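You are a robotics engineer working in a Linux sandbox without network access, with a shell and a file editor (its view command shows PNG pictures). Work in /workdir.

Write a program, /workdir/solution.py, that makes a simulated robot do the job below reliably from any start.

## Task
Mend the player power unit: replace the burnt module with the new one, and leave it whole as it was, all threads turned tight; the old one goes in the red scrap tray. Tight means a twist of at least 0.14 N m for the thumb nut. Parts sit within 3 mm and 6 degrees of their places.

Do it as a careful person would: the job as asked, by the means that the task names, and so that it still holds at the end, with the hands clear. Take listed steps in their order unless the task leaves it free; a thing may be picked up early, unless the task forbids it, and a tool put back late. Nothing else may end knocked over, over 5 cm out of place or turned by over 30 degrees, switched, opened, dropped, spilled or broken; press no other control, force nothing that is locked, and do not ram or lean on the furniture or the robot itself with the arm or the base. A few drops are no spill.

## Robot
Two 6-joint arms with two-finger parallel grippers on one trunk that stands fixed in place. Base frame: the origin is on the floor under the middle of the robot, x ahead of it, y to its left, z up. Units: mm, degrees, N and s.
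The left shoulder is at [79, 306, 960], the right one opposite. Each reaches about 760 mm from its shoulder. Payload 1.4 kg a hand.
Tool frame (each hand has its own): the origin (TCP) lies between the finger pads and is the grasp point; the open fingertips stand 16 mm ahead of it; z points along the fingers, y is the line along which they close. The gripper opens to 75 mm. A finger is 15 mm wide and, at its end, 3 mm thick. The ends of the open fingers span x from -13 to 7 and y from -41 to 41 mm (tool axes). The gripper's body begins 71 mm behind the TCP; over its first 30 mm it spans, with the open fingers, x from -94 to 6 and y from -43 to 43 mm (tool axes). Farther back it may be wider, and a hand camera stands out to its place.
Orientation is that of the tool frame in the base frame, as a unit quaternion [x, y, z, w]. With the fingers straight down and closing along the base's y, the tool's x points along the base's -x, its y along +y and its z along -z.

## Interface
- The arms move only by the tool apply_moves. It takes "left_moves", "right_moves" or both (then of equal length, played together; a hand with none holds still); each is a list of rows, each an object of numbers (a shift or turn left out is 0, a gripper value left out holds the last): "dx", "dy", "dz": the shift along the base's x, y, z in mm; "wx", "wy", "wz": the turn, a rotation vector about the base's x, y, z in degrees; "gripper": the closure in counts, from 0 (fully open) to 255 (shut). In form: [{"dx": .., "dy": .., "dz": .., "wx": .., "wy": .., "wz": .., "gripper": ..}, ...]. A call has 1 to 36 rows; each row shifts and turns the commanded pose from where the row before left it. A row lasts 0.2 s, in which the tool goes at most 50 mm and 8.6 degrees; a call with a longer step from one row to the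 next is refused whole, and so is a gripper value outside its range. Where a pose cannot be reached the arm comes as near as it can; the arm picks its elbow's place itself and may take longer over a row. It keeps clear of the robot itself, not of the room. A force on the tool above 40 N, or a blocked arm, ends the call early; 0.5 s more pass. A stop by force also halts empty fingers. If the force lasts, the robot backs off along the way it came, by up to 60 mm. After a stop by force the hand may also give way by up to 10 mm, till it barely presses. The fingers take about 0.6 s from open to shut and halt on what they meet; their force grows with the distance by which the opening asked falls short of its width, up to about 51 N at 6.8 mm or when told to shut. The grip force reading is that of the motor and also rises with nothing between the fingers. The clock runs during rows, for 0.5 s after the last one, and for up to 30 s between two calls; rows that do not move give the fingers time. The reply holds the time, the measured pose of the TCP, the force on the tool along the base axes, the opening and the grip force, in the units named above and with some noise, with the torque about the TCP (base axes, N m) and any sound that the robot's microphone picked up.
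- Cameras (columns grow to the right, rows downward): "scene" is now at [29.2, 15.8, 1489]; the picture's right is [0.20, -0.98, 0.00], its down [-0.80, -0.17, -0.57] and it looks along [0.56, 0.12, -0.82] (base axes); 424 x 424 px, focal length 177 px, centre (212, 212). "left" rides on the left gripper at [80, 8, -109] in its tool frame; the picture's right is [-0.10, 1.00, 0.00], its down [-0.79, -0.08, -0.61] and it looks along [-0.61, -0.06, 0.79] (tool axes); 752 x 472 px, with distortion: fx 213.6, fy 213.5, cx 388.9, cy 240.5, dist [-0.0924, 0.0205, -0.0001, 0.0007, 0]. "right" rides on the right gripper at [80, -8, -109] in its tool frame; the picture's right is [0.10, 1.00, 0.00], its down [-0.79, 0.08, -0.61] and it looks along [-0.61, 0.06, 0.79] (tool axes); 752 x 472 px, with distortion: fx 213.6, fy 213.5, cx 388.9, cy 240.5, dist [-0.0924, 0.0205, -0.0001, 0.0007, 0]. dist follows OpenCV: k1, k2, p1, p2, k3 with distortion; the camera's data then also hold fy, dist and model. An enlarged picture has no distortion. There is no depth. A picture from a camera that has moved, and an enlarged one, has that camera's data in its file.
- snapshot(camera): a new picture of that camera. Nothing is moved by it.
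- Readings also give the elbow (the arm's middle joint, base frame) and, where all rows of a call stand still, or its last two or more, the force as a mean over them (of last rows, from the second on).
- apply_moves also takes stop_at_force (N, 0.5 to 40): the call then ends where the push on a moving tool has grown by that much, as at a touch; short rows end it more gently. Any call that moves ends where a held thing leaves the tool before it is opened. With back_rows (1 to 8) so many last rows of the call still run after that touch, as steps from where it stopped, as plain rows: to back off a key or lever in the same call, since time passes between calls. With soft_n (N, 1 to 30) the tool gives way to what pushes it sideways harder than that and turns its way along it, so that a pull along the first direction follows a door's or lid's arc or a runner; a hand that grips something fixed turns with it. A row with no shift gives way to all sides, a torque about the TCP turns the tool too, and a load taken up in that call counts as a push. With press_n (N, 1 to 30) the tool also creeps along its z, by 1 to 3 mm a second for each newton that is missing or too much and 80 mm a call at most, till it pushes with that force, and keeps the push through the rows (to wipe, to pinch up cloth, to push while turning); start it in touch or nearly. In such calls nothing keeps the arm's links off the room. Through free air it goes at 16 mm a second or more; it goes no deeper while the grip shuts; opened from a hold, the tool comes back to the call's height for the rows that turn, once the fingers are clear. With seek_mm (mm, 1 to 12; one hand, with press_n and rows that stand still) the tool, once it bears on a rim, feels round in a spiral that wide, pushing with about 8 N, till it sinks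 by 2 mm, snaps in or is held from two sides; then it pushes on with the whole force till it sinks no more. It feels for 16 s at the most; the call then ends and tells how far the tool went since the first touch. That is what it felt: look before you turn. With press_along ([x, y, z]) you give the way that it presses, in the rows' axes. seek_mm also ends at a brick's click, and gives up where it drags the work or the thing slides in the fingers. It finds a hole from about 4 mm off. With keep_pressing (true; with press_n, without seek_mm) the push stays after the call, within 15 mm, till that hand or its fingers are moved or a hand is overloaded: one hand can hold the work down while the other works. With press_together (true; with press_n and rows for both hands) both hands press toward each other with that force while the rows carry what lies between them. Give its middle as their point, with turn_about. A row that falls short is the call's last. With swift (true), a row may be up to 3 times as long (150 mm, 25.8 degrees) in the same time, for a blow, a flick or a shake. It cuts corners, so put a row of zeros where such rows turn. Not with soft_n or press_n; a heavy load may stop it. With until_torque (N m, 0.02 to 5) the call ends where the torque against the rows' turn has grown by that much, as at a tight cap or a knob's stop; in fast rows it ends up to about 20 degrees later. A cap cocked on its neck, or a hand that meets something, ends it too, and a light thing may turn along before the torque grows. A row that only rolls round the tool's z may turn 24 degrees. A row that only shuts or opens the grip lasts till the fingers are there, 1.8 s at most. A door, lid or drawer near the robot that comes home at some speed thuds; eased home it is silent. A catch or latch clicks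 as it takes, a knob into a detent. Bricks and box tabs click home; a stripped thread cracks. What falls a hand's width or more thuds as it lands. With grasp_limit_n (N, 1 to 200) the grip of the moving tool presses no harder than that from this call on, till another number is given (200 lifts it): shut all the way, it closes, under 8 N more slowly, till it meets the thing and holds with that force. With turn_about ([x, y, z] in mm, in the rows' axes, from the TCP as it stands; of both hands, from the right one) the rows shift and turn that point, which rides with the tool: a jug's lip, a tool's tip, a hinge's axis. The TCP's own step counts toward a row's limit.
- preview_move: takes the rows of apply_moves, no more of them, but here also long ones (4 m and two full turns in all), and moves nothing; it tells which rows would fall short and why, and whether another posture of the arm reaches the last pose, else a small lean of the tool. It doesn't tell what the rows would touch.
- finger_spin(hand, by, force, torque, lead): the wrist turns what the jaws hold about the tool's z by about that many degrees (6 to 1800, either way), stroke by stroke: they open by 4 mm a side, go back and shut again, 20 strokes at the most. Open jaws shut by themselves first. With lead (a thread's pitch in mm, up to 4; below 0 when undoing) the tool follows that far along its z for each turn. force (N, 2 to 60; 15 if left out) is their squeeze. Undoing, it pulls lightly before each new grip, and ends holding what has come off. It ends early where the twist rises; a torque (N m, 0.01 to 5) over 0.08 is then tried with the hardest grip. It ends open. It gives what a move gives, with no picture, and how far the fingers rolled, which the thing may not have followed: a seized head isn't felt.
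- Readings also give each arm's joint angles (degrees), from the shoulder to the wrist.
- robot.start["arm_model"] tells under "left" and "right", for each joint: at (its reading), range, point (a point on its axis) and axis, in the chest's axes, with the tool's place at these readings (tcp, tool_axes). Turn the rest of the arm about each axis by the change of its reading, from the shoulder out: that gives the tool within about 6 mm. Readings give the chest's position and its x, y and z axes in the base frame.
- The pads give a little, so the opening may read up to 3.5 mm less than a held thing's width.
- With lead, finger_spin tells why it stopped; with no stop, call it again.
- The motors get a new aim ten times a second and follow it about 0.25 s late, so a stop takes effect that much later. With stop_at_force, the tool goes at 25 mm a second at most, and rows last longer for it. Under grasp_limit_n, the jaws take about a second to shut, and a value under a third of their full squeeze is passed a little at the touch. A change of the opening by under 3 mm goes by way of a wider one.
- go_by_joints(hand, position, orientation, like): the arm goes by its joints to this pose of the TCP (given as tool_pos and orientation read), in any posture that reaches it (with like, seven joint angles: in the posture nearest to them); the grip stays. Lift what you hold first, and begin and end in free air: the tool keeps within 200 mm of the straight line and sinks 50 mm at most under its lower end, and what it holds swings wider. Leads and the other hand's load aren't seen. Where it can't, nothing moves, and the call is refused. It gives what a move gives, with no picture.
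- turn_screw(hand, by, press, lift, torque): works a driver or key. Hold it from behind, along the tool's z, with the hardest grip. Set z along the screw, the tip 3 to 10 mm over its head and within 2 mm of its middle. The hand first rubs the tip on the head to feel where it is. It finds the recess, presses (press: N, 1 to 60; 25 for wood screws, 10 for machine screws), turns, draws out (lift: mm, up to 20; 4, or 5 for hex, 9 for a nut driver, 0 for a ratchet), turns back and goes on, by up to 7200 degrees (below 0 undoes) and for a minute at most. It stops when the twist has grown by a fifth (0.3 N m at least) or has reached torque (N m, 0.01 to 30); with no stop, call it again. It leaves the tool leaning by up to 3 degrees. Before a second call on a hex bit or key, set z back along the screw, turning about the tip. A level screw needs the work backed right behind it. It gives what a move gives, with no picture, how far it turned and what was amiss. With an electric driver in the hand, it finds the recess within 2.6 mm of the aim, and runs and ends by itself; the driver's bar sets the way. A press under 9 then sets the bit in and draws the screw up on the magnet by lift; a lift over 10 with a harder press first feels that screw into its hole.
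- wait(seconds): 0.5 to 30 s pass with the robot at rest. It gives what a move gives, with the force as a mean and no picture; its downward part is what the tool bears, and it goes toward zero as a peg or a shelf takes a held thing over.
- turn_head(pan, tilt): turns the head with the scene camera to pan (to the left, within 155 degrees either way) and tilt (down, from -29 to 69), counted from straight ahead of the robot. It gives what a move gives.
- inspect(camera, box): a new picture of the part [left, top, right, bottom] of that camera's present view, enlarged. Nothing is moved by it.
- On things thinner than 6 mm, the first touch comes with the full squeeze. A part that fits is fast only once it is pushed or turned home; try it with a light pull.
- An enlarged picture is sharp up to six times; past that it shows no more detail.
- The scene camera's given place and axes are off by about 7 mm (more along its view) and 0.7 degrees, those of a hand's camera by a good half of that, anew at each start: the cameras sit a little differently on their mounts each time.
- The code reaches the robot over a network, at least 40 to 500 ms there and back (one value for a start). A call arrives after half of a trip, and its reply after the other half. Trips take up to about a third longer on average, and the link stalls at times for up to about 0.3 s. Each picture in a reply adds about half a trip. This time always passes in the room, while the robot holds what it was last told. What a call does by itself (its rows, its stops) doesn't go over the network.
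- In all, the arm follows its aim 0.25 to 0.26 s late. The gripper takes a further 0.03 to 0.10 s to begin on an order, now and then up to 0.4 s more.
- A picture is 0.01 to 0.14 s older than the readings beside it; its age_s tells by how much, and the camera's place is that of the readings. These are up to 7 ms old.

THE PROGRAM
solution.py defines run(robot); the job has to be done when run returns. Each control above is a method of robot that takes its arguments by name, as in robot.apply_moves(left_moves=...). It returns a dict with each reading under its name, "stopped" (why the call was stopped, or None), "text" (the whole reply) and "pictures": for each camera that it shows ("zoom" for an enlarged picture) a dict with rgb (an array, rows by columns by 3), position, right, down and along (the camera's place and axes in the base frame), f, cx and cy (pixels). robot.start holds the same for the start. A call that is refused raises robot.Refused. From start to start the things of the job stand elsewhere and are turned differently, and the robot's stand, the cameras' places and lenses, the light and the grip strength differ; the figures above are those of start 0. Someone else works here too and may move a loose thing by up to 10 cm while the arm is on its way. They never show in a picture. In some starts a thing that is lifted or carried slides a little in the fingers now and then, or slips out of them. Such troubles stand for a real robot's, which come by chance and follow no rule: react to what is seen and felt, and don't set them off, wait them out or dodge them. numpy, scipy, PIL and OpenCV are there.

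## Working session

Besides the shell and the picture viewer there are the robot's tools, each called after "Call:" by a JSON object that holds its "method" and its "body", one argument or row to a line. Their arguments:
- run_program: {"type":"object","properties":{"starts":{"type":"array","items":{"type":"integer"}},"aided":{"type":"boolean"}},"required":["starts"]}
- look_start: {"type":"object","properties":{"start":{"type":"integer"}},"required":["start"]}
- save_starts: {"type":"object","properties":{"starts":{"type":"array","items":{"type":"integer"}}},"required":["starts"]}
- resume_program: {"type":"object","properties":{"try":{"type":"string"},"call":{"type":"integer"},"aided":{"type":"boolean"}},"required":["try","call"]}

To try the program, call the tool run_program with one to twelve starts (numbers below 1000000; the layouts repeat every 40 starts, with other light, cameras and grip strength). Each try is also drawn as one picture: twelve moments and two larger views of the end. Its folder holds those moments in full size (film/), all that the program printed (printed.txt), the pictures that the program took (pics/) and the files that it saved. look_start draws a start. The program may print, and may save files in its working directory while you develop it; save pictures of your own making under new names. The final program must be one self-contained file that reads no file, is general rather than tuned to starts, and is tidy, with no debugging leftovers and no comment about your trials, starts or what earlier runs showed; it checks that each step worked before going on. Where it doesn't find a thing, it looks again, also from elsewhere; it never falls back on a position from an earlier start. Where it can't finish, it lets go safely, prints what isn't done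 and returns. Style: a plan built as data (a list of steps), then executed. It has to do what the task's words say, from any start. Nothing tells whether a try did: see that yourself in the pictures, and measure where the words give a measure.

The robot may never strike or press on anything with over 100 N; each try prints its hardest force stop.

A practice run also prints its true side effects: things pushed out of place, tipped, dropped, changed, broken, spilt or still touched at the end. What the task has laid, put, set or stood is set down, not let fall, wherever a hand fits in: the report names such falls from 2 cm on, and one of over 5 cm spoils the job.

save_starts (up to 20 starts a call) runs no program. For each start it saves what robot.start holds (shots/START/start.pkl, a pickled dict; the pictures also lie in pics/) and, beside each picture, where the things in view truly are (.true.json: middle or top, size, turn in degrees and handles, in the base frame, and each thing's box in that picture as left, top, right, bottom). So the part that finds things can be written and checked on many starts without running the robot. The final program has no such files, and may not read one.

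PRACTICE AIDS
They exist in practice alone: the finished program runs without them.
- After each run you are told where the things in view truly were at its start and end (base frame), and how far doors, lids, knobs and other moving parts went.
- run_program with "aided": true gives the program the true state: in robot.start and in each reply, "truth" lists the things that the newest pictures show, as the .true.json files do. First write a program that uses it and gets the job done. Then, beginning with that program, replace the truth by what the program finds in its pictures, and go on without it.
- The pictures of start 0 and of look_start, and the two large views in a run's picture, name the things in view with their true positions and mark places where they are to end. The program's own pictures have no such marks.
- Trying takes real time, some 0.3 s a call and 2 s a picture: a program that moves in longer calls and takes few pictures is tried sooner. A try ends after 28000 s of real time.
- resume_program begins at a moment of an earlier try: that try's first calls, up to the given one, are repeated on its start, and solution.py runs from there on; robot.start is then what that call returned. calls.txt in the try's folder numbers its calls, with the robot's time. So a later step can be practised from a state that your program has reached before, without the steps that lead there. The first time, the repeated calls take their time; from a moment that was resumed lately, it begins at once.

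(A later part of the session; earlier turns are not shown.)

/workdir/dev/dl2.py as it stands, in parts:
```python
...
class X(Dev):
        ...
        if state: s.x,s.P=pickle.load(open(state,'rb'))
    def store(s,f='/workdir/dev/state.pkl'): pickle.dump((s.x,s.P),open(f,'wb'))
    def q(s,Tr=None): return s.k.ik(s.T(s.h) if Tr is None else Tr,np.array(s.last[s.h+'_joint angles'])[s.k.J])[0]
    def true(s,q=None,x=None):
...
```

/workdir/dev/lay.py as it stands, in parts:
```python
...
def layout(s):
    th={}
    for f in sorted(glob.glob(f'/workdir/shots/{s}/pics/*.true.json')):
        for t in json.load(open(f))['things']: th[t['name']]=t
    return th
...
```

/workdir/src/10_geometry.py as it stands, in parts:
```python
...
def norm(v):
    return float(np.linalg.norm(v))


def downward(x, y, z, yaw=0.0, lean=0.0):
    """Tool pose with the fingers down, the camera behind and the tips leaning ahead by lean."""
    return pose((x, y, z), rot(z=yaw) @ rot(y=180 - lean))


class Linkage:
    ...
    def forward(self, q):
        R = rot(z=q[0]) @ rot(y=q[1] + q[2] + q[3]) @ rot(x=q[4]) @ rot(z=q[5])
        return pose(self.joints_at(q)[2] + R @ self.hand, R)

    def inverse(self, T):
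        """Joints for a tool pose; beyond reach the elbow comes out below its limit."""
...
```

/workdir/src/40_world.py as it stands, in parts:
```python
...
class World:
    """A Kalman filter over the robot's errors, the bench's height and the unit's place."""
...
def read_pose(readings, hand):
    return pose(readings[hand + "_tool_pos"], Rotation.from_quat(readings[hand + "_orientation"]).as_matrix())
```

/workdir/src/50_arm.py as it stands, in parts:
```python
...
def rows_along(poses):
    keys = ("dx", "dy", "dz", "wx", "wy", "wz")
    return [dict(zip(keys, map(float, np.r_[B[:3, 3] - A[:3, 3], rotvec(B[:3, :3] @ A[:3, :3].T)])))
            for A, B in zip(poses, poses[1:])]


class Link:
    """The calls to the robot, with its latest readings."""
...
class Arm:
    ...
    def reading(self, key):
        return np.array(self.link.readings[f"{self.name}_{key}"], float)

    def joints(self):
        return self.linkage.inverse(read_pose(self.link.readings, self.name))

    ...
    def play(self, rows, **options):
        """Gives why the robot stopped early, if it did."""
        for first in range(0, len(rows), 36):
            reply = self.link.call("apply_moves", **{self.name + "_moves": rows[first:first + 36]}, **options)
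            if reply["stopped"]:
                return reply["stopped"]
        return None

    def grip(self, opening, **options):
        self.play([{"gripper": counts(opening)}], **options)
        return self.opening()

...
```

```bash
cd /workdir; cat src/10_geometry.py src/20_vision.py
```

```text
from collections import namedtuple

import cv2
import numpy as np
from scipy import ndimage
from scipy.spatial import ConvexHull
from scipy.spatial.transform import Rotation


class Setback(Exception):
    """A step did not work; the message says what was seen or felt."""


# ---------------------------------------------------------------- geometry

def rot(x=0.0, y=0.0, z=0.0):
    """Rotation matrix of a rotation vector in degrees."""
    return cv2.Rodrigues(np.radians([x, y, z]))[0]


def rotvec(R):
    return np.degrees(Rotation.from_matrix(R[:3, :3]).as_rotvec())


def pose(p=(0, 0, 0), R=None):
    T = np.eye(4)
    T[:3, 3] = p
    if R is not None:
        T[:3, :3] = R
    return T


def flat(x, y, z, yaw=0.0):
    return pose((x, y, z), rot(z=yaw))


def inv(T):
    return pose(-T[:3, :3].T @ T[:3, 3], T[:3, :3].T)


def apply(T, points):
    return np.asarray(points, float) @ T[:3, :3].T + T[:3, 3]


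def twist(T):
    """Shift and rotation vector of a small motion."""
    return np.r_[T[:3, 3], rotvec(T)]


def untwist(v):
    return pose(v[:3], rot(*v[3:]))


def shifted(T, dx=0.0, dy=0.0, dz=0.0):
    return pose((dx, dy, dz)) @ T


def blend(A, B, share):
    turn = rot(*(share * rotvec(B[:3, :3] @ A[:3, :3].T)))
    return pose(A[:3, 3] + share * (B[:3, 3] - A[:3, 3]), turn @ A[:3, :3])


def yaw_of(T):
    return np.degrees(np.arctan2(T[1, 0], T[0, 0]))


def tilt_of(T):
    return np.degrees(np.arccos(np.clip(T[2, 2], -1, 1)))


def wrap(angle):
    return (angle + 180) % 360 - 180


def norm(v):
    return float(np.linalg.norm(v))


def downward(x, y, z, yaw=0.0, lean=0.0):
    """Tool pose with the fingers down, the camera behind and the tips leaning ahead by lean."""
    return pose((x, y, z), rot(z=yaw) @ rot(y=180 - lean))


class Linkage:
    """Closed-form kinematics of one arm.

    Joints: heading, shoulder, elbow, wrist pitch, wrist yaw, roll.
    """

    def __init__(self, model, chest):
        points = np.array(model["point"]) + chest
        at, limits = np.array(model["at"]), np.array(model["range"])
        used = [0, 1, 3, 4, 5, 6]
        side = np.sign(model["axis"][0][2])
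        sign, zero = np.array([side, 1, 1, 1, side, side]), np.array([0, 0, 0, 0, 90, 0])
        self.low, self.high = np.sort((limits[used].T - zero) * sign, axis=0)
        q = (at[used] - zero) * sign
        self.base = np.r_[points[0, :2], points[1, 2]]
        shoulder, elbow, wrist, knuckle = (points[[1, 3, 4, 5]] - self.base) @ rot(z=q[0])
        self.offset = shoulder[0]
        self.upper, self.fore = norm(elbow - shoulder), norm(wrist - elbow)
        self.bend = np.degrees(np.arctan2(*(wrist - elbow)[::2])) - q[1] - q[2]
        self.wrist = (knuckle - wrist) @ rot(y=q[1:4].sum())[:, 2]
        self.hand = np.zeros(3)
        self.hand = apply(inv(self.forward(q)), np.array(model["tcp"]) + chest)

    def joints_at(self, q):
        """Places of the elbow, the wrist and the knuckle (the wrist's yaw joint)."""
        a = np.radians([q[1], q[1] + q[2] + self.bend, q[1] + q[2] + q[3]])
        lengths = np.array([self.upper, self.fore, self.wrist])
        r, z = self.offset + np.cumsum(lengths * np.sin(a)), np.cumsum(lengths * np.cos(a))
        heading = np.radians(q[0])
        return self.base + np.c_[r * np.cos(heading), r * np.sin(heading), z]

    def forward(self, q):
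        R = rot(z=q[0]) @ rot(y=q[1] + q[2] + q[3]) @ rot(x=q[4]) @ rot(z=q[5])
        return pose(self.joints_at(q)[2] + R @ self.hand, R)

    def inverse(self, T):
        """Joints for a tool pose; beyond reach the elbow comes out below its limit."""
        knuckle = T[:3, 3] - T[:3, :3] @ self.hand - self.base
        heading = np.degrees(np.arctan2(knuckle[1], knuckle[0]))
        M = rot(z=-heading) @ T[:3, :3]
        pitch = np.arctan2(M[0, 2], M[2, 2]) % (2 * np.pi)
        yaw, roll = np.degrees([-np.arcsin(np.clip(M[1, 2], -1, 1)), np.arctan2(M[1, 0], M[1, 1])])
        r = np.hypot(*knuckle[:2]) - self.offset - self.wrist * np.sin(pitch)
        z = knuckle[2] - self.wrist * np.cos(pitch)
        cosine = (r * r + z * z - self.upper ** 2 - self.fore ** 2) / (2 * self.upper * self.fore)
        fold = np.arccos(np.clip(cosine, -1, 1)) - max(cosine - 1, 0) * 3
        shoulder = np.degrees(np.arctan2(r, z) - np.arctan2(self.fore * np.sin(fold),
                                                             self.upper + self.fore * np.cos(fold)))
        elbow = np.degrees(fold) - self.bend
        return np.array([heading, shoulder, elbow, np.degrees(pitch) - shoulder - elbow, yaw, roll])

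    def margin(self, q):
        """Degrees that are left to the nearest joint limit or to the stretched elbow."""
        return min((q - self.low).min(), (self.high - q).min(), (q[2] + self.bend - 22) / 2)


# ---------------------------------------------------------------- edge models and their fit to a picture

UP = np.array([0.0, 0.0, 1.0])
LIGHT = np.ones(3) / 3                  # colour steps across an edge, from outside to inside
ORANGE = np.array([0.7, 0.0, -0.7])
GREEN = np.array([-0.35, 0.7, -0.35])
ANY = np.zeros(3)


def rectangle(x0, x1, y0, y1):
    return np.array([(x0, y0), (x1, y0), (x1, y1), (x0, y1)], float)


def circle(x, y, radius, corners=20):
    a = np.arange(corners) * 2 * np.pi / corners
    return np.c_[x + radius * np.cos(a), y + radius * np.sin(a)]


class Solid:
    """A convex body, as the planes that bound it."""

    def __init__(self, corners):
        self.planes = np.unique(ConvexHull(corners).equations.round(4), axis=0)

    @classmethod
    def prism(cls, outline, z0, z1):
        return cls([(x, y, z) for x, y in outline for z in (z0, z1)])

    def crossing(self, eye, points, grow):
        """Where the rays from eye (0) through the points (1) enter the body; inf for a miss."""
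        height = self.planes[:, :3] @ eye + self.planes[:, 3] - grow
        slope = (points - eye) @ self.planes[:, :3].T + 1e-9
        at = -height / slope
        enter = np.where(slope < 0, at, -np.inf).max(1)
        leave = np.where(slope > 0, at, np.inf).min(1)
        return np.where((enter < leave) & (leave > 0), enter, np.inf)

    def distance(self, points):
        return (points @ self.planes[:, :3].T + self.planes[:, 3]).max(-1)


class Shape:
    """Points along the edges of a thing, and the solids that can hide them."""

    def __init__(self, step=2.0):
        self.step, self.solids = step, []
        self.edges = np.zeros((0, 6, 3))        # point, tangent, inward, two face normals, colour step

    def edge(self, a, b, inward, colour, faces=(UP, UP), step=None):
        """With two like faces it is a painted line, else it counts where it is the outline."""
        a, b = np.array(a, float), np.array(b, float)
        count = max(1, int(norm(b - a) / (step or self.step)))
        rows = [(a + (b - a) * (i + 0.5) / count, (b - a) / norm(b - a), inward, *faces, colour)
                for i in range(count)]
        self.edges = np.concatenate([self.edges, np.array(rows, float)])
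        return self

    def patch(self, outline, z, colour, step=None):
        """A level area; outlines run counter-clockwise."""
        for a, b in zip(outline, np.roll(outline, -1, 0)):
            self.edge((*a, z), (*b, z), np.cross(UP, (*(b - a), 0)), colour, step=step)
        return self

    def prism(self, outline, z0, z1, colour=None):
        """An upright body; without a colour it only hides what lies behind it."""
        self.solids.append(Solid.prism(outline, z0, z1))
        if colour is None:
            return self
        ahead = np.roll(outline, -1, 0)
        sides = np.cross(np.c_[ahead - outline, np.zeros(len(outline))], UP)
        sides /= np.linalg.norm(sides, axis=1)[:, None]
        for a, b, side, before in zip(outline, ahead, sides, np.roll(sides, 1, 0)):
            self.edge((*a, z1), (*b, z1), -side - UP, colour, (side, UP))
            self.edge((*a, z0), (*b, z0), UP - side, colour, (side, -UP))
            self.edge((*a, z0), (*a, z1), -side - before, colour, (side, before))
        return self

    def visible(self, T, blockers=()):
        """The edge points that show; T and the blockers' poses are in the camera's frame."""
        eye = inv(T)[:3, 3]
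        facing = np.einsum("nij,nj->ni", self.edges[:, 3:5], eye - self.edges[:, 0]) > 0
        painted = (self.edges[:, 3] == self.edges[:, 4]).all(1)
        shown = np.where(painted, facing[:, 0], facing[:, 0] != facing[:, 1])
        edges, painted = self.edges[shown], painted[shown]
        shown = np.ones(len(edges), bool)
        for solid in self.solids:
            shown &= solid.crossing(eye, edges[:, 0], -0.2) > np.where(painted, 0.997, 1e6)
        for solid, place in blockers:
            to_solid = inv(place)
            shown &= solid.crossing(to_solid[:3, 3], apply(to_solid @ T, edges[:, 0]), 0.8) > 1
        return edges[shown]


class View:
    """An enlarged (and so undistorted) picture with the camera's place as it was given."""

    def __init__(self, picture, camera):
        self.camera, self.rgb, self.focal = camera, picture["rgb"], picture["f"]
        self.centre = np.array([picture["cx"], picture["cy"]]) - 0.5
        u, _, vt = np.linalg.svd(np.array([picture["right"], picture["down"], picture["along"]]).T)
        self.given = pose(picture["position"], u @ vt)
        self.smooth = cv2.GaussianBlur(self.rgb.astype(np.float32), (0, 0), 0.8) + 20

    def project(self, points):
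        return points[..., :2] / np.maximum(points[..., 2:], 1) * self.focal + self.centre

    def inside(self, pixels, border=0):
        size = np.array(self.rgb.shape[1::-1])
        return ((pixels >= border) & (pixels <= size - 1 - border)).all(-1)

    def sample(self, pixels):
        pixels = pixels.astype(np.float32)
        return cv2.remap(self.smooth, pixels[..., 0], pixels[..., 1], cv2.INTER_LINEAR,
                         borderMode=cv2.BORDER_REPLICATE)

    def edge_candidates(self, pixels, normals, colours, reach):
        """Offsets and strengths of the colour steps that lie across each edge point."""
        offsets = np.arange(-reach - 2, reach + 3.0)
        lines = pixels[:, None] + normals[:, None] * offsets[:, None]
        aside = 1.5 * normals[:, None, ::-1] * (1, -1)
        profile = self.sample(lines - aside) + self.sample(lines) + self.sample(lines + aside)
        level = (profile[:, 2:] + profile[:, :-2]) / 4 + profile.mean(1, keepdims=True) / 2
        change = (profile[:, 2:] - profile[:, :-2]) / level
        response = np.where(colours.any(1)[:, None], (change * colours[:, None]).sum(-1),
                            np.sqrt((change ** 2).mean(-1)))
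        a, b, c = response[:, :-2], response[:, 1:-1], response[:, 2:]
        peak = (b > a) & (b >= c) & (b > 0.04)
        fine = np.where(peak, 0.5 * (a - c) / np.minimum(a - 2 * b + c, -1e-6), 0)
        return offsets[2:-2] + fine, np.where(peak, b / (np.abs(b) + 0.15), 0)


Fit = namedtuple("Fit", "pose score count information")


def fit_shape(view, shape, expected, spread, blockers=(), start=None, reaches=(3, 1.5, 0.8, 0.5), thin=1):
    """Pose of a shape in the camera's frame that lays its edges on the picture's.

    spread is the covariance of the expected pose in the shape's own frame. The score is the
    share of the visible edge points that found an edge.
    """
    T = expected if start is None else start
    stiffness = np.linalg.inv(spread)
    for reach in reaches:
        edges = shape.visible(T, blockers)[::thin]
        edges = edges[view.inside(view.project(apply(T, edges[:, 0])), 4)]
        if len(edges) < 6:
            return Fit(T, 0.0, 0, np.zeros((6, 6)))
        points = edges[:, 0]
        seen = apply(T, points)
        pixels, scale = view.project(seen), view.focal / np.median(seen[:, 2])
        normals = (view.project(apply(T, points + 0.1 * edges[:, 1])) - pixels)[:, ::-1] * (1, -1)
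        inward = view.project(apply(T, points + 0.1 * edges[:, 2])) - pixels
        normals *= (np.sign((normals * inward).sum(1)) / (np.linalg.norm(normals, axis=1) + 1e-9))[:, None]
        offsets, strength = view.edge_candidates(pixels, normals, edges[:, 5], int(max(reach * scale, 2)) + 1)
        trust = min(1.0, 30 / len(points)) / max(0.2 * scale, 0.5, 0.3 * reach * scale) ** 2
        for share in (0.7, 0.7, 0.5, 0.4, 0.4):
            seen = apply(T, points)
            misses = offsets - ((view.project(seen) - pixels) * normals).sum(1)[:, None]
            weights = strength / (1 + (misses / max(share * reach * scale, 0.6)) ** 2) ** 2
            best = np.arange(len(points)), weights.argmax(1)
            miss, weight = misses[best], weights[best] * trust
            slope = np.c_[normals, -(normals * seen[:, :2]).sum(1) / seen[:, 2]] * view.focal / seen[:, 2:]
            slope = slope @ T[:3, :3]
            jacobian = np.c_[slope, np.radians(np.cross(points, slope))]
            information = (jacobian.T * weight) @ jacobian
            pull = (jacobian.T * weight) @ miss + stiffness @ twist(inv(T) @ expected)
            T = T @ untwist(np.linalg.solve(information + stiffness, pull))
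    found = (weight > 0) & (np.abs(miss) < max(1.0, 0.7 * reaches[-1] * scale))
    return Fit(T, found.mean(), len(points), information)


def start_poses(shape, expected, spread, most=120):
    """Poses on a grid across the line of sight that covers the spread, and the grid's step."""
    middle = shape.edges[:, 0].mean(0)
    across = expected[:2, :3] @ np.c_[np.eye(3), np.radians(np.cross(np.eye(3), middle)).T]
    sideways = across @ spread @ across.T
    step = max(4.0, np.sqrt(np.pi * 9 * np.sqrt(np.linalg.det(sideways)) / most))
    grid = np.mgrid[-15:16, -15:16].reshape(2, -1).T * step
    grid = grid[((grid @ np.linalg.inv(sideways)) * grid).sum(1) <= 9]
    return [expected @ untwist(spread @ across.T @ np.linalg.solve(sideways, shift)) for shift in grid], step


def search_shape(view, shape, expected, spread, blockers=()):
    """The best fit within the spread: a rough pass from many starts, a fine one over the best."""
    starts, step = start_poses(shape, expected, spread)
    if len(starts) > 3:
        thin = max(1, len(shape.visible(expected)) // 70)
        rough = [fit_shape(view, shape, expected, spread, blockers, T, (step, 2), thin) for T in starts]
        starts = [fit.pose for fit in sorted(rough, key=merit)[-4:]]
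    return max((fit_shape(view, shape, expected, spread, blockers, T) for T in starts), key=merit)


def merit(fit):
    return fit.score * fit.count / (fit.count + 10)
```

```bash
cd /workdir; cat src/30_things.py src/40_world.py src/50_arm.py
```

```text
# ---------------------------------------------------------------- the things of the job
# Each thing's frame lies under its middle, x along its length; the cover's is that of the unit.

BENCH_HEIGHT = 750.0
STUDS = (-78.0, 78.0)
SOCKET = (-20.0, -6.0)


def fingers_shape(opening):
    """The outline of both fingertips as the hand's camera sees it, in the tool's frame."""
    shape, facing = Shape(1.5), np.array([0.6, 0, -0.8])
    outline = np.array([(-24.1, 0, -8), (-4.9, 0, 15.4), (6.3, 0, 16), (7, 2.5, 16), (6.6, 7.8, -10.8), (7.3, 11.8, -22)])
    for side in (1, -1):
        corners = (outline + (0, opening / 2, 0)) * (1, side, 1)
        for a, b, step in zip(corners, corners[1:], (1.5, 1.5, 0.5, 1.5, 1.5)):
            shape.edge(a, b, (0, side, -1), ANY, (facing, facing), step)
    return shape


def finger_solids(opening):
    tip = [(-5, 0, 16), (7, 0, 16), (-5, 3, 16), (7, 3, 16)]
    knee = [(-27, 0, -11), (7, 0, -11), (-27, 8, -11), (7, 8, -11)]
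    root = [(-85, 0, -71), (7, 0, -71), (-85, 30, -71), (7, 30, -71)]
    return [Solid((np.array(corners) + (0, opening / 2, 0)) * (1, side, 1))
            for side in (1, -1) for corners in (tip + knee, knee + root)]


def cover_shape():
    shape = Shape().patch(rectangle(-88, 88, -49, 49), 52, LIGHT)
    for side in (1, -1):
        for x in range(-60, 61, 8):
            shape.patch(rectangle(x - 1.5, x + 1.5, 30 * side - 11, 30 * side + 11), 52, -LIGHT, step=7)
        shape.patch(side * np.array([(-56, -9.2), (-34, -9.2), (-45, 9.5)]), 52, -LIGHT, step=1.5)
    return shape.prism(rectangle(-22, 22, -6, 6), 52, 70)


def case_shape():
    board = 10.1
    shape = Shape().patch(rectangle(-67.8, 67.8, -36.7, 36.7), board, ORANGE)
    shape.patch(rectangle(-37.4, -30, -27.4, -19.1), board, -ORANGE, step=1.5)
    shape.patch(rectangle(22.3, 40, -4.1, 19.8), 28.4, GREEN)
    for *sides, top in ((19.4, 43.5, -8.2, 24.4, 28.35), (44.3, 63.2, -33.3, -28.3, 16.7), (-66.3, -55.4, -33.2, -21.2, 20)):
        shape.prism(rectangle(*sides), board, top, -ORANGE)
    for x, y, top, radius in ((10.1, 29.3, 20.9, 4.15), (54.3, 24.2, 25.1, 5.1), (56.4, 10.1, 26, 5.6),
                              (54.3, -4, 22.2, 4.8), (24.15, -24.1, 21, 3.4)):
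        shape.prism(circle(x, y, radius, 12), board, top - 0.6, -ORANGE).patch(circle(x, y, 0.74 * radius, 10), top, LIGHT)
    for outline, top in ((rectangle(-66, -59, 3, 18), 21.6), (circle(-63, -8, 4.5, 8), 17.6), (rectangle(-58, 2, 23, 35), 21.6)):
        shape.prism(outline, board, top)
    for side in (1, -1):
        shape.prism(circle(78 * side, 0, 5, 6), 5, 50.5, ORANGE).prism(circle(78 * side, 0, 2.5, 8), 50.5, 61)
        shape.prism(circle(SOCKET[0] + 26 * side, SOCKET[1], 4.7, 8), board, 38)
        shape.prism(rectangle(-88, 88, 45.4 * side - 0.9, 45.4 * side + 0.9), 3, 11.1)
        shape.edge((-88, 46.3 * side, 11.1), (88, 46.3 * side, 11.1), (0, -side, -1), ANY, ((0, side, 0), UP), 4)
        shape.edge((88 * side, -45, 5), (88 * side, 45, 5), (-side, 0, -1), ANY, ((side, 0, 0), UP), 4)
    return shape


# ---------------------------------------------------------------- what is known about the robot and the bench

class World:
    """A Kalman filter over the robot's errors, the bench's height and the unit's place."""

    JOINTS = {"left": slice(0, 6), "right": slice(6, 12)}
    MOUNT = {"left": slice(12, 18), "right": slice(18, 24), "scene": slice(24, 30)}
    UNIT, BENCH = slice(30, 33), 33

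    def __init__(self, start):
        self.state = np.zeros(34)
        self.state[self.BENCH] = BENCH_HEIGHT
        self.spread = np.diag(np.r_[[2.0] * 12, ([3.5] * 3 + [0.4] * 3) * 2, 5, 5, 8, [0.6] * 3, 30, 30, 10, 8] ** 2)
        self.links, self.mounts, self.last_joints = {}, {}, {}
        for hand in self.JOINTS:
            self.links[hand] = Linkage(start["arm_model"][hand], np.array(start["chest position"]))
            self.mounts[hand] = inv(read_pose(start, hand)) @ View(start["pictures"][hand], hand).given

    def bench(self, state=None):
        return flat(0, 0, (self.state if state is None else state)[self.BENCH])

    def unit(self, state=None):
        state = self.state if state is None else state
        x, y, yaw = state[self.UNIT]
        return flat(x, y, state[self.BENCH], yaw)

    def tool(self, hand, joints, state=None):
        return self.links[hand].forward(joints + (self.state if state is None else state)[self.JOINTS[hand]])

    def joints_in(self, view):
        return self.links[view.camera].inverse(view.given @ inv(self.mounts[view.camera]))

    def camera(self, view, state=None):
        state = self.state if state is None else state
        place = view.given
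        if view.camera != "scene":
            place = self.tool(view.camera, self.joints_in(view), state) @ self.mounts[view.camera]
        return place @ untwist(state[self.MOUNT[view.camera]])

    def loosen(self, part, sigmas):
        index = np.arange(len(self.state))[part]
        self.spread[index, index] += np.square(sigmas)

    def note_posture(self, view):
        """The joints' errors change a little with the posture."""
        if view.camera != "scene":
            joints = self.joints_in(view)
            change = np.abs(joints - self.last_joints.get(view.camera, joints))
            self.loosen(self.JOINTS[view.camera], 0.05 + 0.002 * change[3:].max() + 0.008 * change[:3].max())
            self.last_joints[view.camera] = joints

    def sensitivity(self, function, state):
        """Twist of a pose, in its own frame, per unit of each state."""
        back = inv(function(state))
        return np.stack([twist(back @ function(state + 0.01 * e)) / 0.01 for e in np.eye(len(state))], 1)

    def expect(self, view, parent, local, slack):
        """A thing's pose in the camera's frame and its covariance; slack is along the parent's axes."""
        def seen(state):
            return inv(self.camera(view, state)) @ parent(state) @ local
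        turn = np.kron(np.eye(2), local[:3, :3].T)
        own = turn @ np.diag(np.square(slack) + 1e-4) @ turn.T
        slope = self.sensitivity(seen, self.state)
        return seen, own, slope @ self.spread @ slope.T + own

    def search(self, view, shape, parent, local, slack, blockers=()):
        """blockers: solids with their poses in the room."""
        seen, _, spread = self.expect(view, parent, local, slack)
        back = inv(self.camera(view))
        return search_shape(view, shape, seen(self.state), spread, [(solid, back @ T) for solid, T in blockers])

    def learn(self, view, fit, parent, local, slack):
        """Take a fit in; gives the thing's pose in its parent's frame."""
        seen, own, _ = self.expect(view, parent, local, slack)
        noise = own + np.linalg.inv(fit.information + 1e-6 * np.eye(6)) + np.diag([0.1] * 3 + [0.05] * 3) ** 2
        state = self.state
        for _ in range(3):
            slope = self.sensitivity(seen, state)
            gain = self.spread @ slope.T @ np.linalg.inv(slope @ self.spread @ slope.T + noise)
            state = self.state + gain @ (twist(inv(seen(state)) @ fit.pose) + slope @ (state - self.state))
        self.state = state
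        self.spread = self.spread - gain @ slope @ self.spread
        self.spread = (self.spread + self.spread.T) / 2
        return inv(parent(state)) @ self.camera(view) @ fit.pose


def read_pose(readings, hand):
    return pose(readings[hand + "_tool_pos"], Rotation.from_quat(readings[hand + "_orientation"]).as_matrix())


# ---------------------------------------------------------------- one arm

def counts(opening):
    return int(np.clip(round(255 * (1 - opening / 75)), 0, 255))


def rows_along(poses):
    keys = ("dx", "dy", "dz", "wx", "wy", "wz")
    return [dict(zip(keys, map(float, np.r_[B[:3, 3] - A[:3, 3], rotvec(B[:3, :3] @ A[:3, :3].T)])))
            for A, B in zip(poses, poses[1:])]


class Link:
    """The calls to the robot, with its latest readings."""

    def __init__(self, robot):
        self.robot, self.readings = robot, robot.start

    def call(self, name, **arguments):
        reply = getattr(self.robot, name)(**arguments)
        if "left_tool_pos" in reply:
            self.readings = reply
        return reply

    def zoom(self, camera, pixels):
        """An enlarged picture that takes in these pixels of the camera's plain view."""
        size = np.array(self.robot.start["pictures"][camera]["rgb"].shape[1::-1])
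        low, high = np.clip(pixels.min(0), 0, size), np.clip(pixels.max(0), 0, size)
        extent = size * np.clip(((high - low) / size).max(), 1 / 6, 1)
        corner = np.clip((low + high - extent) / 2, 0, size - extent)
        reply = self.call("inspect", camera=camera, box=[int(round(v)) for v in (*corner, *(corner + extent))])
        return View(reply["pictures"]["zoom"], camera)


class Arm:
    """Moves are given as true poses; the filter turns them into poses as the motors read them."""

    def __init__(self, link, world, name):
        self.link, self.world, self.name, self.linkage = link, world, name, world.links[name]

    def reading(self, key):
        return np.array(self.link.readings[f"{self.name}_{key}"], float)

    def joints(self):
        return self.linkage.inverse(read_pose(self.link.readings, self.name))

    def tool(self):
        return self.world.tool(self.name, self.joints())

    def opening(self):
        return float(self.reading("opening"))

    def joints_for(self, T):
        return self.linkage.inverse(T) - self.world.state[World.JOINTS[self.name]]

    def margin(self, T):
        return self.linkage.margin(self.joints_for(T))

    def as_read(self, T):
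        return self.linkage.forward(self.joints_for(T))

    def play(self, rows, **options):
        """Gives why the robot stopped early, if it did."""
        for first in range(0, len(rows), 36):
            reply = self.link.call("apply_moves", **{self.name + "_moves": rows[first:first + 36]}, **options)
            if reply["stopped"]:
                return reply["stopped"]
        return None

    def grip(self, opening, **options):
        self.play([{"gripper": counts(opening)}], **options)
        return self.opening()

    def line_rows(self, A, B, step=30.0, turn=8.0):
        count = int(np.ceil(max(norm(B[:3, 3] - A[:3, 3]) / step, norm(rotvec(inv(A) @ B)) / turn, 0.1)))
        return rows_along([self.as_read(blend(A, B, i / count)) for i in range(count + 1)])

    def line(self, T, step=30.0, opening=None, **options):
        rows = self.line_rows(self.tool(), T, step)
        if opening is not None:
            rows[0]["gripper"] = counts(opening)
        return self.play(rows, **options)

    def sweep_poses(self, A, B, step=50.0, turn=18.0):
        """A way that keeps within reach: the knuckle goes round the arm's base, the wrist by its joints."""
        ends = []
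        for T in (A, B):
            q = self.linkage.inverse(T)
            knuckle = self.linkage.joints_at(q)[2] - self.linkage.base
            ends.append(np.r_[q[0], np.hypot(*knuckle[:2]), knuckle[2], q[1:4].sum(), q[4:]])
        change = np.abs(ends[1] - ends[0])
        length = norm([np.radians(change[0]) * max(ends[0][1], ends[1][1]), change[1], change[2]])
        count = int(np.ceil(max(length / step, (change[0] + change[3:].sum()) / turn, 1)))
        count += count > 2
        poses = []
        for share in np.r_[0, (np.arange(1, count) - 0.5) / max(count - 1, 1), 1]:
            heading, radius, z, pitch, yaw, roll = ends[0] + share * (ends[1] - ends[0])
            R = rot(z=heading) @ rot(y=pitch) @ rot(x=yaw) @ rot(z=roll)
            poses.append(pose(self.linkage.base + rot(z=heading) @ (radius, 0, z) + R @ self.linkage.hand, R))
        return poses

    def sweep(self, T, opening=None):
        rows = rows_along([self.as_read(P) for P in self.sweep_poses(self.tool(), T)])
        if opening is not None:
            rows[0]["gripper"] = counts(opening)
        return self.play(rows, swift=True)

    def settle(self, T, tolerance=0.7):
        """Small moves till the readings say that the tool is there."""
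        for _ in range(6):
            miss = T[:3, 3] - self.tool()[:3, 3]
            if norm(miss[:2]) < tolerance and abs(miss[2]) < 1.5 * tolerance:
                break
            self.line(blend(self.tool(), T, 0.9))

    def look(self, points):
        """An enlarged picture that takes in these points of the room."""
        lens = self.link.robot.start["pictures"][self.name]
        seen = apply(inv(self.tool() @ self.world.mounts[self.name]), points)
        rays = seen[:, :2] / np.maximum(seen[:, 2:], 20)
        square = np.minimum((rays ** 2).sum(1, keepdims=True), 4)
        rays *= 1 + lens["dist"][0] * square + lens["dist"][1] * square ** 2
        view = self.link.zoom(self.name, rays * lens["f"] + (lens["cx"], lens["cy"]))
        self.world.note_posture(view)
        return view
```

```bash
cd /workdir; cat dev/core.py dev/ex.py dev/t16.py dev/lay.py
```

```text
"""loads the program's sources, plus dev helpers"""
import glob,pickle,os,json,time
for _f in sorted(glob.glob('/workdir/src/[0-9]*.py')): exec(compile(open(_f).read(),_f,'exec'))
np.set_printoptions(suppress=True,precision=2,linewidth=170)
def load(f): return pickle.load(open(f if f.endswith('pkl') else f+'.pkl','rb'))
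def keep(view,name,world=None,**more):
    cv2.imwrite(name+'.png',view.rgb[...,::-1])
    pic=dict(rgb=view.rgb,f=view.focal,cx=view.centre[0]+.5,cy=view.centre[1]+.5,position=view.given[:3,3],right=view.given[:3,0],down=view.given[:3,1],along=view.given[:3,2])
    pickle.dump(dict(pic=pic,camera=view.camera,C=None if world is None else world.camera(view),U=None if world is None else world.unit(),state=None if world is None else world.state,**more),open(name+'.pkl','wb'))
def box_points(T,x0,x1,y0,y1,z0,z1): return apply(T,[(x,y,z) for x in(x0,x1) for y in(y0,y1) for z in(z0,z1)])
def draw(view,items,f=None,sc=1.5):
    im=cv2.resize(view.rgb[...,::-1].copy(),None,fx=sc,fy=sc,interpolation=cv2.INTER_CUBIC)
    for shape,T,*bl in items:
        e=shape.visible(T,*bl)
        for u in view.project(apply(T,e[:,0])):
            if np.abs(u).max()<5000: cv2.circle(im,tuple(int(x) for x in (u+.5)*sc),1,(0,255,0),-1)
    if view.camera!='scene': im=np.ascontiguousarray(im[::-1,::-1])
    if f: cv2.imwrite(f,im)
    return im
def sheet(ims,cols,f='/workdir/v.png',sc=1):
    h=max(i.shape[0] for i in ims); w=max(i.shape[1] for i in ims); rows=-(-len(ims)//cols); M=np.zeros((rows*h,cols*w,3),np.uint8)
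    for k,i in enumerate(ims): M[k//cols*h:k//cols*h+i.shape[0],k%cols*w:k%cols*w+i.shape[1]]=i
    cv2.imwrite(f,cv2.resize(M,None,fx=sc,fy=sc,interpolation=cv2.INTER_AREA))
def rectify(view,T,z,x0,x1,y0,y1,s,grid=10):
    X,Y=np.meshgrid(np.arange(x0,x1,1/s),np.arange(y1,y0,-1/s))
    uv=view.project(apply(T,np.stack([X,Y,X*0+z],-1))).astype(np.float32)
    im=cv2.remap(view.rgb[...,::-1].copy(),uv[...,0],uv[...,1],cv2.INTER_CUBIC)
    if grid:
        for x in range(int(np.ceil(x0/grid))*grid,int(x1),grid):
            u=int(round((x-x0)*s)); im[::4,u]=(0,255,0); cv2.putText(im,str(x),(u+1,12),0,.4,(0,255,255))
        for y in range(int(np.ceil(y0/grid))*grid+grid,int(y1),grid):
            v=int(round((y1-y)*s)); im[v,::4]=(0,255,0); cv2.putText(im,str(y),(1,v-2),0,.4,(0,255,255))
    return im
def brief(arm,tag=''):
    r=arm.link.readings; h=arm.name; T=inv(arm.world.unit())@arm.tool()
    extra=[l for l in r['text'].split('\n') if not l.startswith(('t:','left_','right_','chest','head pan','left joints','right joints','stops so','stopped in'))]
    print(tag,'t',r['t'],h[0],'U',T[:3,3],rotvec(T[:3,:3]@np.diag([-1,1,-1])).round(1),'F',r[h+'_contact_force'],'M',r[h+'_ft_torque'],'op',r[h+'_opening'],r[h+'_gripper_force'],(r['stopped'] or '')[:70],extra or '')
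def tell(truth,*names):
    for t in truth or []:
        if any(n in t['name'] for n in names): print('   ',t['name'],t.get('centre'),t.get('yaw'),t.get('tilt'),t.get('foot_top_z'),{k:v for k,v in t.items() if k not in('name','centre','size','yaw','tilt','foot_top_z','box')} or '')
class Spy:
    """keeps the newest truth"""
    def __init__(s,robot): s._r=robot; s.start=robot.start; s.Refused=robot.Refused; s.truth=robot.start.get('truth'); s.calls=0
    def __getattr__(s,n):
        f=getattr(s._r,n)
        def g(**k):
            r=f(**k); s.calls+=1
            if r.get('truth'): s.truth=r['truth']
            return r
        return g
"""exploration on the new core"""
from core import *
Z6=np.zeros(6); I4=np.eye(4)
STACK=[Solid.prism(rectangle(-39,-1,-19,7),10,38),Solid.prism(rectangle(-52,12,-12,0),30,42),Solid.prism(rectangle(-34,-6,-12,0),30,48)]
class Ex:
    def __init__(s,robot,start,state=None):
        first=robot.start; s.r=Spy(robot); s.r.start=load(f'/workdir/shots/{start}/start.pkl'); s.link=Link(s.r); s.link.readings=first
        s.w=World(s.r.start); s.L,s.R=Arm(s.link,s.w,'left'),Arm(s.link,s.w,'right'); s.shape=case_shape(); s.stack=list(STACK)
        if state: s.w.state,s.w.spread,s.w.last_joints=load(state)
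    def store(s,f): pickle.dump((s.w.state,s.w.spread,s.w.last_joints),open(f,'wb')); print('stored after',s.r.calls,'calls')
    def at(s,p,yaw=0,lean=0): return s.w.unit()@downward(*p,yaw,lean)
    def fix(s,arm,name,box=(-80,80,-45,45,10,30),more=()):
        w=s.w; v=arm.look(box_points(w.unit(),*box)); before=inv(w.unit())@arm.tool()
        bl=[(x,a.tool()) for a in (s.L,s.R) for x in finger_solids(a.opening())]+[(x,w.unit()) for x in s.stack]+list(more)
        f=w.search(v,s.shape,w.unit,I4,Z6,bl)
        if f.score<.45: w.loosen(World.UNIT,(8,8,5)); f=w.search(v,s.shape,w.unit,I4,Z6,bl)
        if f.score>.45: w.learn(v,f,w.unit,I4,Z6)
        after=inv(w.unit())@arm.tool(); print(name,'score %.2f'%f.score,f.count,'innov',after[:3,3]-before[:3,3],rotvec(after@inv(before)))
        keep(v,name,w,truth=s.r.truth,tool=arm.tool(),op=arm.opening()); return v
    def fingers(s,arm,name):
        w=s.w; v=arm.look(box_points(arm.tool(),0,8,-40,40,-25,20)); par=lambda x:w.tool(arm.name,w.joints_in(v),x)
        f=w.search(v,fingers_shape(arm.opening()),par,I4,Z6); w.learn(v,f,par,I4,Z6); print(name,'fingers %.2f'%f.score,w.state[World.MOUNT[arm.name]]); keep(v,name,w)
    def shot(s,arm,name,p,half):
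        v=arm.look(box_points(pose(p),-half,half,-half,half,-half/2,half/2)); keep(v,name,s.w,truth=s.r.truth,tool=arm.tool(),op=arm.opening())
    def scene(s,name,p,half):
        pic=s.link.call('snapshot',camera='scene')['pictures']['scene']; v=View(pic,'scene')
        keep(s.link.zoom('scene',v.project(apply(inv(v.given),box_points(pose(p),-half,half,-half,half,0,0)))),name,s.w,truth=s.r.truth)
def rel(arm,d=(0,0,0),w=(0,0,0),n=1,**k):
    return arm.play([dict(zip(('dx','dy','dz','wx','wy','wz'),map(float,np.r_[d,w]/n)))]*n,**k)
from core import *
import sys
s=int(sys.argv[1]); w=World(load(f'/workdir/shots/{s}/start.pkl')); log=load(f'/workdir/runs/019_start{s}/log.pkl')
def jac(L,q):
    T=L.forward(q); return np.stack([np.r_[(L.forward(q+e*.01)[:3,3]-T[:3,3])/1000,np.radians(rotvec(L.forward(q+e*.01)@inv(T)))]/np.radians(.01) for e in np.eye(6)],1)
for r in log:
    if r['h']=='left' or len(sys.argv)>2:
        tau=jac(w.links[r['h']],r['q']).T@np.r_[r['F'],r['M']]
        print(r['tag'],'%.1f'%r['cmd'][1],'lag',r['cmd']-r['q'],'tau',-tau,'F',r['F'])
import json,glob,numpy as np
def layout(s):
    th={}
    for f in sorted(glob.glob(f'/workdir/shots/{s}/pics/*.true.json')):
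        for t in json.load(open(f))['things']: th[t['name']]=t
    return th
if __name__=='__main__':
  L=np.array([60,300]);R=np.array([60,-300])
  for s in range(40):
    th=layout(s); c=th['power unit case']; y=np.radians(c['yaw']); ex=np.array([np.cos(y),np.sin(y)]); ey=np.array([-ex[1],ex[0]]); c0=np.array(c['centre'][:2])
    pts={'nL':c0-78*ex,'nR':c0+78*ex,'sock':c0-20*ex-6*ey,'new':np.array(th['new module']['centre'][:2]),'tray':np.array(th['scrap tray']['centre'][:2])}
    print(s,c['yaw'],' '.join(f"{k} {np.linalg.norm(p-L):.0f}/{np.linalg.norm(p-R):.0f}" for k,p in pts.items()), 'modz',th['new module']['centre'][2],th['new module']['tilt'], 'head',round(np.degrees(np.arctan2(*(c0-L)[::-1]))))
```

```bash
cd /workdir; cat > solution.py <<'EOF'
import sys; sys.path.insert(0,'/workdir/dev')
from ex import *
def run(robot):
    link=Link(robot); w=World(robot.start); L,R=Arm(link,w,'left'),Arm(link,w,'right'); log=[]
    cmd={a.name:read_pose(link.readings,a.name) for a in (L,R)}
    def go(a,q,tag,n=1,**k):
        q0=a.linkage.inverse(cmd[a.name])
        while True:
            P=[a.linkage.forward(q0+(q-q0)*i/n) for i in range(n+1)]; rows=rows_along(P)
            if k.get('swift') or all(norm([r['dx'],r['dy'],r['dz']])<49 and norm([r['wx'],r['wy'],r['wz']])<8.5 for r in rows): break
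            n+=1
        a.play(rows,**k); cmd[a.name]=P[-1]
        log.append(dict(h=a.name,tag=tag,cmd=q.copy(),q=a.joints(),ja=a.reading('joint angles'),F=a.reading('contact_force'),M=a.reading('ft_torque'),t=link.readings['t'],stop=link.readings['stopped']))
    try:
        qR=R.linkage.inverse(downward(300,-150,960,30,10)); go(R,qR,'far',8,swift=True)
        q=L.linkage.inverse(downward(470,440,850,10)); go(L,q,'far',12,swift=True); L.grip(1)
        for a,q0 in ((L,q),(R,qR)):
            for d in (2,-2,-1.7,-1.4,-1.1,-.8,-.5,-.2,.1,.4,.7,1,.5,0,-.5,-1,2,1,0):
                go(a,q0+d*np.array([1,1,-1,1.5,1.5,1.5]),'free')
        for z in range(800,715,-8): go(L,L.linkage.inverse(downward(470,440,z,10)),'press')
        for d in ((10,0),(20,0),(0,0),(-15,0),(0,0),(0,12),(0,24),(0,0),(0,-20),(0,0)): go(L,L.linkage.inverse(downward(470+d[0],440+d[1],720,10)),'side')
        for z in range(728,810,12): go(L,L.linkage.inverse(downward(470,440,z,10)),'up')
    except Exception as e: print(repr(e)[:200])
    pickle.dump(log,open('log.pkl','wb'))
EOF
python3 dev/lay.py | head -40; python3 -c "
import sys; sys.path.insert(0,'dev')
from lay import *
for s in (1,2,11,31): print(s, layout(s)['power unit case']['centre'])"
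```

```text
0 -125.0 nL 513/800 nR 438/645 sock 476/742 new 631/474 tray 516/563 modz 757.0 0 head -6
1 -71.0 nL 330/594 nR 440/511 sock 363/555 new 590/458 tray 484/384 modz 757.0 0 head -26
2 -77.0 nL 431/515 nR 554/451 sock 471/481 new 620/448 tray 620/338 modz 757.0 0 head -39
3 -81.0 nL 429/595 nR 526/511 sock 457/555 new 587/634 tray 605/464 modz 757.0 0 head -30
4 -123.0 nL 478/663 nR 454/511 sock 457/605 new 694/529 tray 591/442 modz 757.0 0 head -24
5 -99.0 nL 358/619 nR 403/482 sock 362/564 new 585/484 tray 461/397 modz 757.0 0 head -26
6 -107.0 nL 462/665 nR 479/528 sock 456/610 new 668/504 tray 570/418 modz 757.0 0 head -23
7 -108.0 nL 477/631 nR 505/498 sock 476/577 new 569/684 tray 605/464 modz 757.0 0 head -29
8 -102.0 nL 440/676 nR 463/542 sock 436/622 new 570/641 tray 534/442 modz 757.0 0 head -21
9 -120.0 nL 515/613 nR 521/470 sock 506/557 new 768/516 tray 648/387 modz 757.0 0 head -32
10 -73.0 nL 356/578 nR 468/497 sock 390/539 new 563/516 tray 514/406 modz 757.0 0 head -30
11 -88.0 nL 453/540 nR 552/452 sock 482/498 new 635/419 tray 578/353 modz 757.0 0 head -38
12 -131.0 nL 486/650 nR 447/495 sock 460/592 new 568/422 tray 648/387 modz 757.0 0 head -26
13 -116.0 nL 518/726 nR 497/580 sock 499/669 new 651/545 tray 571/485 modz 757.0 0 head -18
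14 -69.0 nL 313/596 nR 425/514 sock 346/557 new 414/424 tray 468/359 modz 757.0 0 head -26
15 -112.0 nL 468/844 nR 397/691 sock 431/786 new 562/502 tray 428/560 modz 763.0 24 head 5
16 -113.0 nL 526/634 nR 546/500 sock 522/580 new 681/581 tray 652/485 modz 757.0 0 head -30
17 -113.0 nL 436/602 nR 458/458 sock 432/546 new 540/443 tray 608/400 modz 757.0 0 head -31
18 -52.0 nL 356/654 nR 481/620 sock 396/631 new 484/546 tray 525/489 modz 757.0 0 head -15
19 -108.0 nL 518/829 nR 478/685 sock 492/773 new 492/567 tray 571/485 modz 757.0 0 head -3
20 -71.0 nL 421/623 nR 529/560 sock 454/590 new 643/386 tray 588/444 modz 757.0 0 head -25
21 -58.0 nL 388/682 nR 498/636 sock 421/655 new 555/614 tray 510/478 modz 757.0 0 head -14
22 -44.0 nL 407/546 nR 558/560 sock 461/540 new 596/500 tray 608/400 modz 757.0 0 head -30
23 -39.0 nL 360/638 nR 503/642 sock 410/629 new 635/509 tray 534/442 modz 757.0 0 head -16
24 -90.0 nL 405/660 nR 460/543 sock 414/610 new 479/494 tray 570/418 modz 757.0 0 head -21
25 -83.0 nL 388/544 nR 494/450 sock 420/501 new 726/485 tray 607/370 modz 760.0 90 head -36
26 -58.0 nL 400/594 nR 532/563 sock 444/572 new 623/556 tray 562/431 modz 757.0 0 head -26
27 -70.0 nL 370/760 nR 425/668 sock 379/719 new 434/598 tray 475/429 modz 757.0 0 head -1
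28 -68.0 nL 341/709 nR 417/622 sock 358/669 new 521/554 tray 517/398 modz 757.0 0 head -8
29 -78.0 nL 374/615 nR 467/523 sock 399/573 new 652/497 tray 518/438 modz 760.0 90 head -25
30 -98.0 nL 487/601 nR 551/492 sock 501/554 new 553/371 tray 648/387 modz 757.0 0 head -32
31 -61.0 nL 330/498 nR 474/448 sock 380/469 new 571/470 tray 551/307 modz 757.0 0 head -39
32 -98.0 nL 378/626 nR 425/494 sock 383/572 new 588/463 tray 480/396 modz 762.0 26 head -26
33 -75.0 nL 482/620 nR 587/563 sock 514/589 new 705/591 tray 641/448 modz 766.0 0 head -28
34 -88.0 nL 475/661 nR 542/563 sock 489/617 new 660/666 tray 609/530 modz 757.0 0 head -24
35 -73.0 nL 344/697 nR 415/601 sock 359/654 new 529/370 tray 422/477 modz 757.0 0 head -10
36 -80.0 nL 447/744 nR 501/647 sock 456/701 new 626/712 tray 610/575 modz 757.0 0 head -10
37 -107.0 nL 448/731 nR 437/588 sock 432/675 new 661/499 tray 607/564 modz 757.0 0 head -13
38 -89.0 nL 386/631 nR 452/516 sock 399/582 new 587/452 tray 500/399 modz 757.0 0 head -24
39 -117.0 nL 386/655 nR 372/501 sock 367/597 new 478/513 tray 500/399 modz 757.0 0 head -22
1 [401.0, 130.0, 780.0]
2 [440.0, -10.0, 780.0]
11 [454.0, -6.0, 780.0]
31 [372.0, 48.0, 780.0]
```

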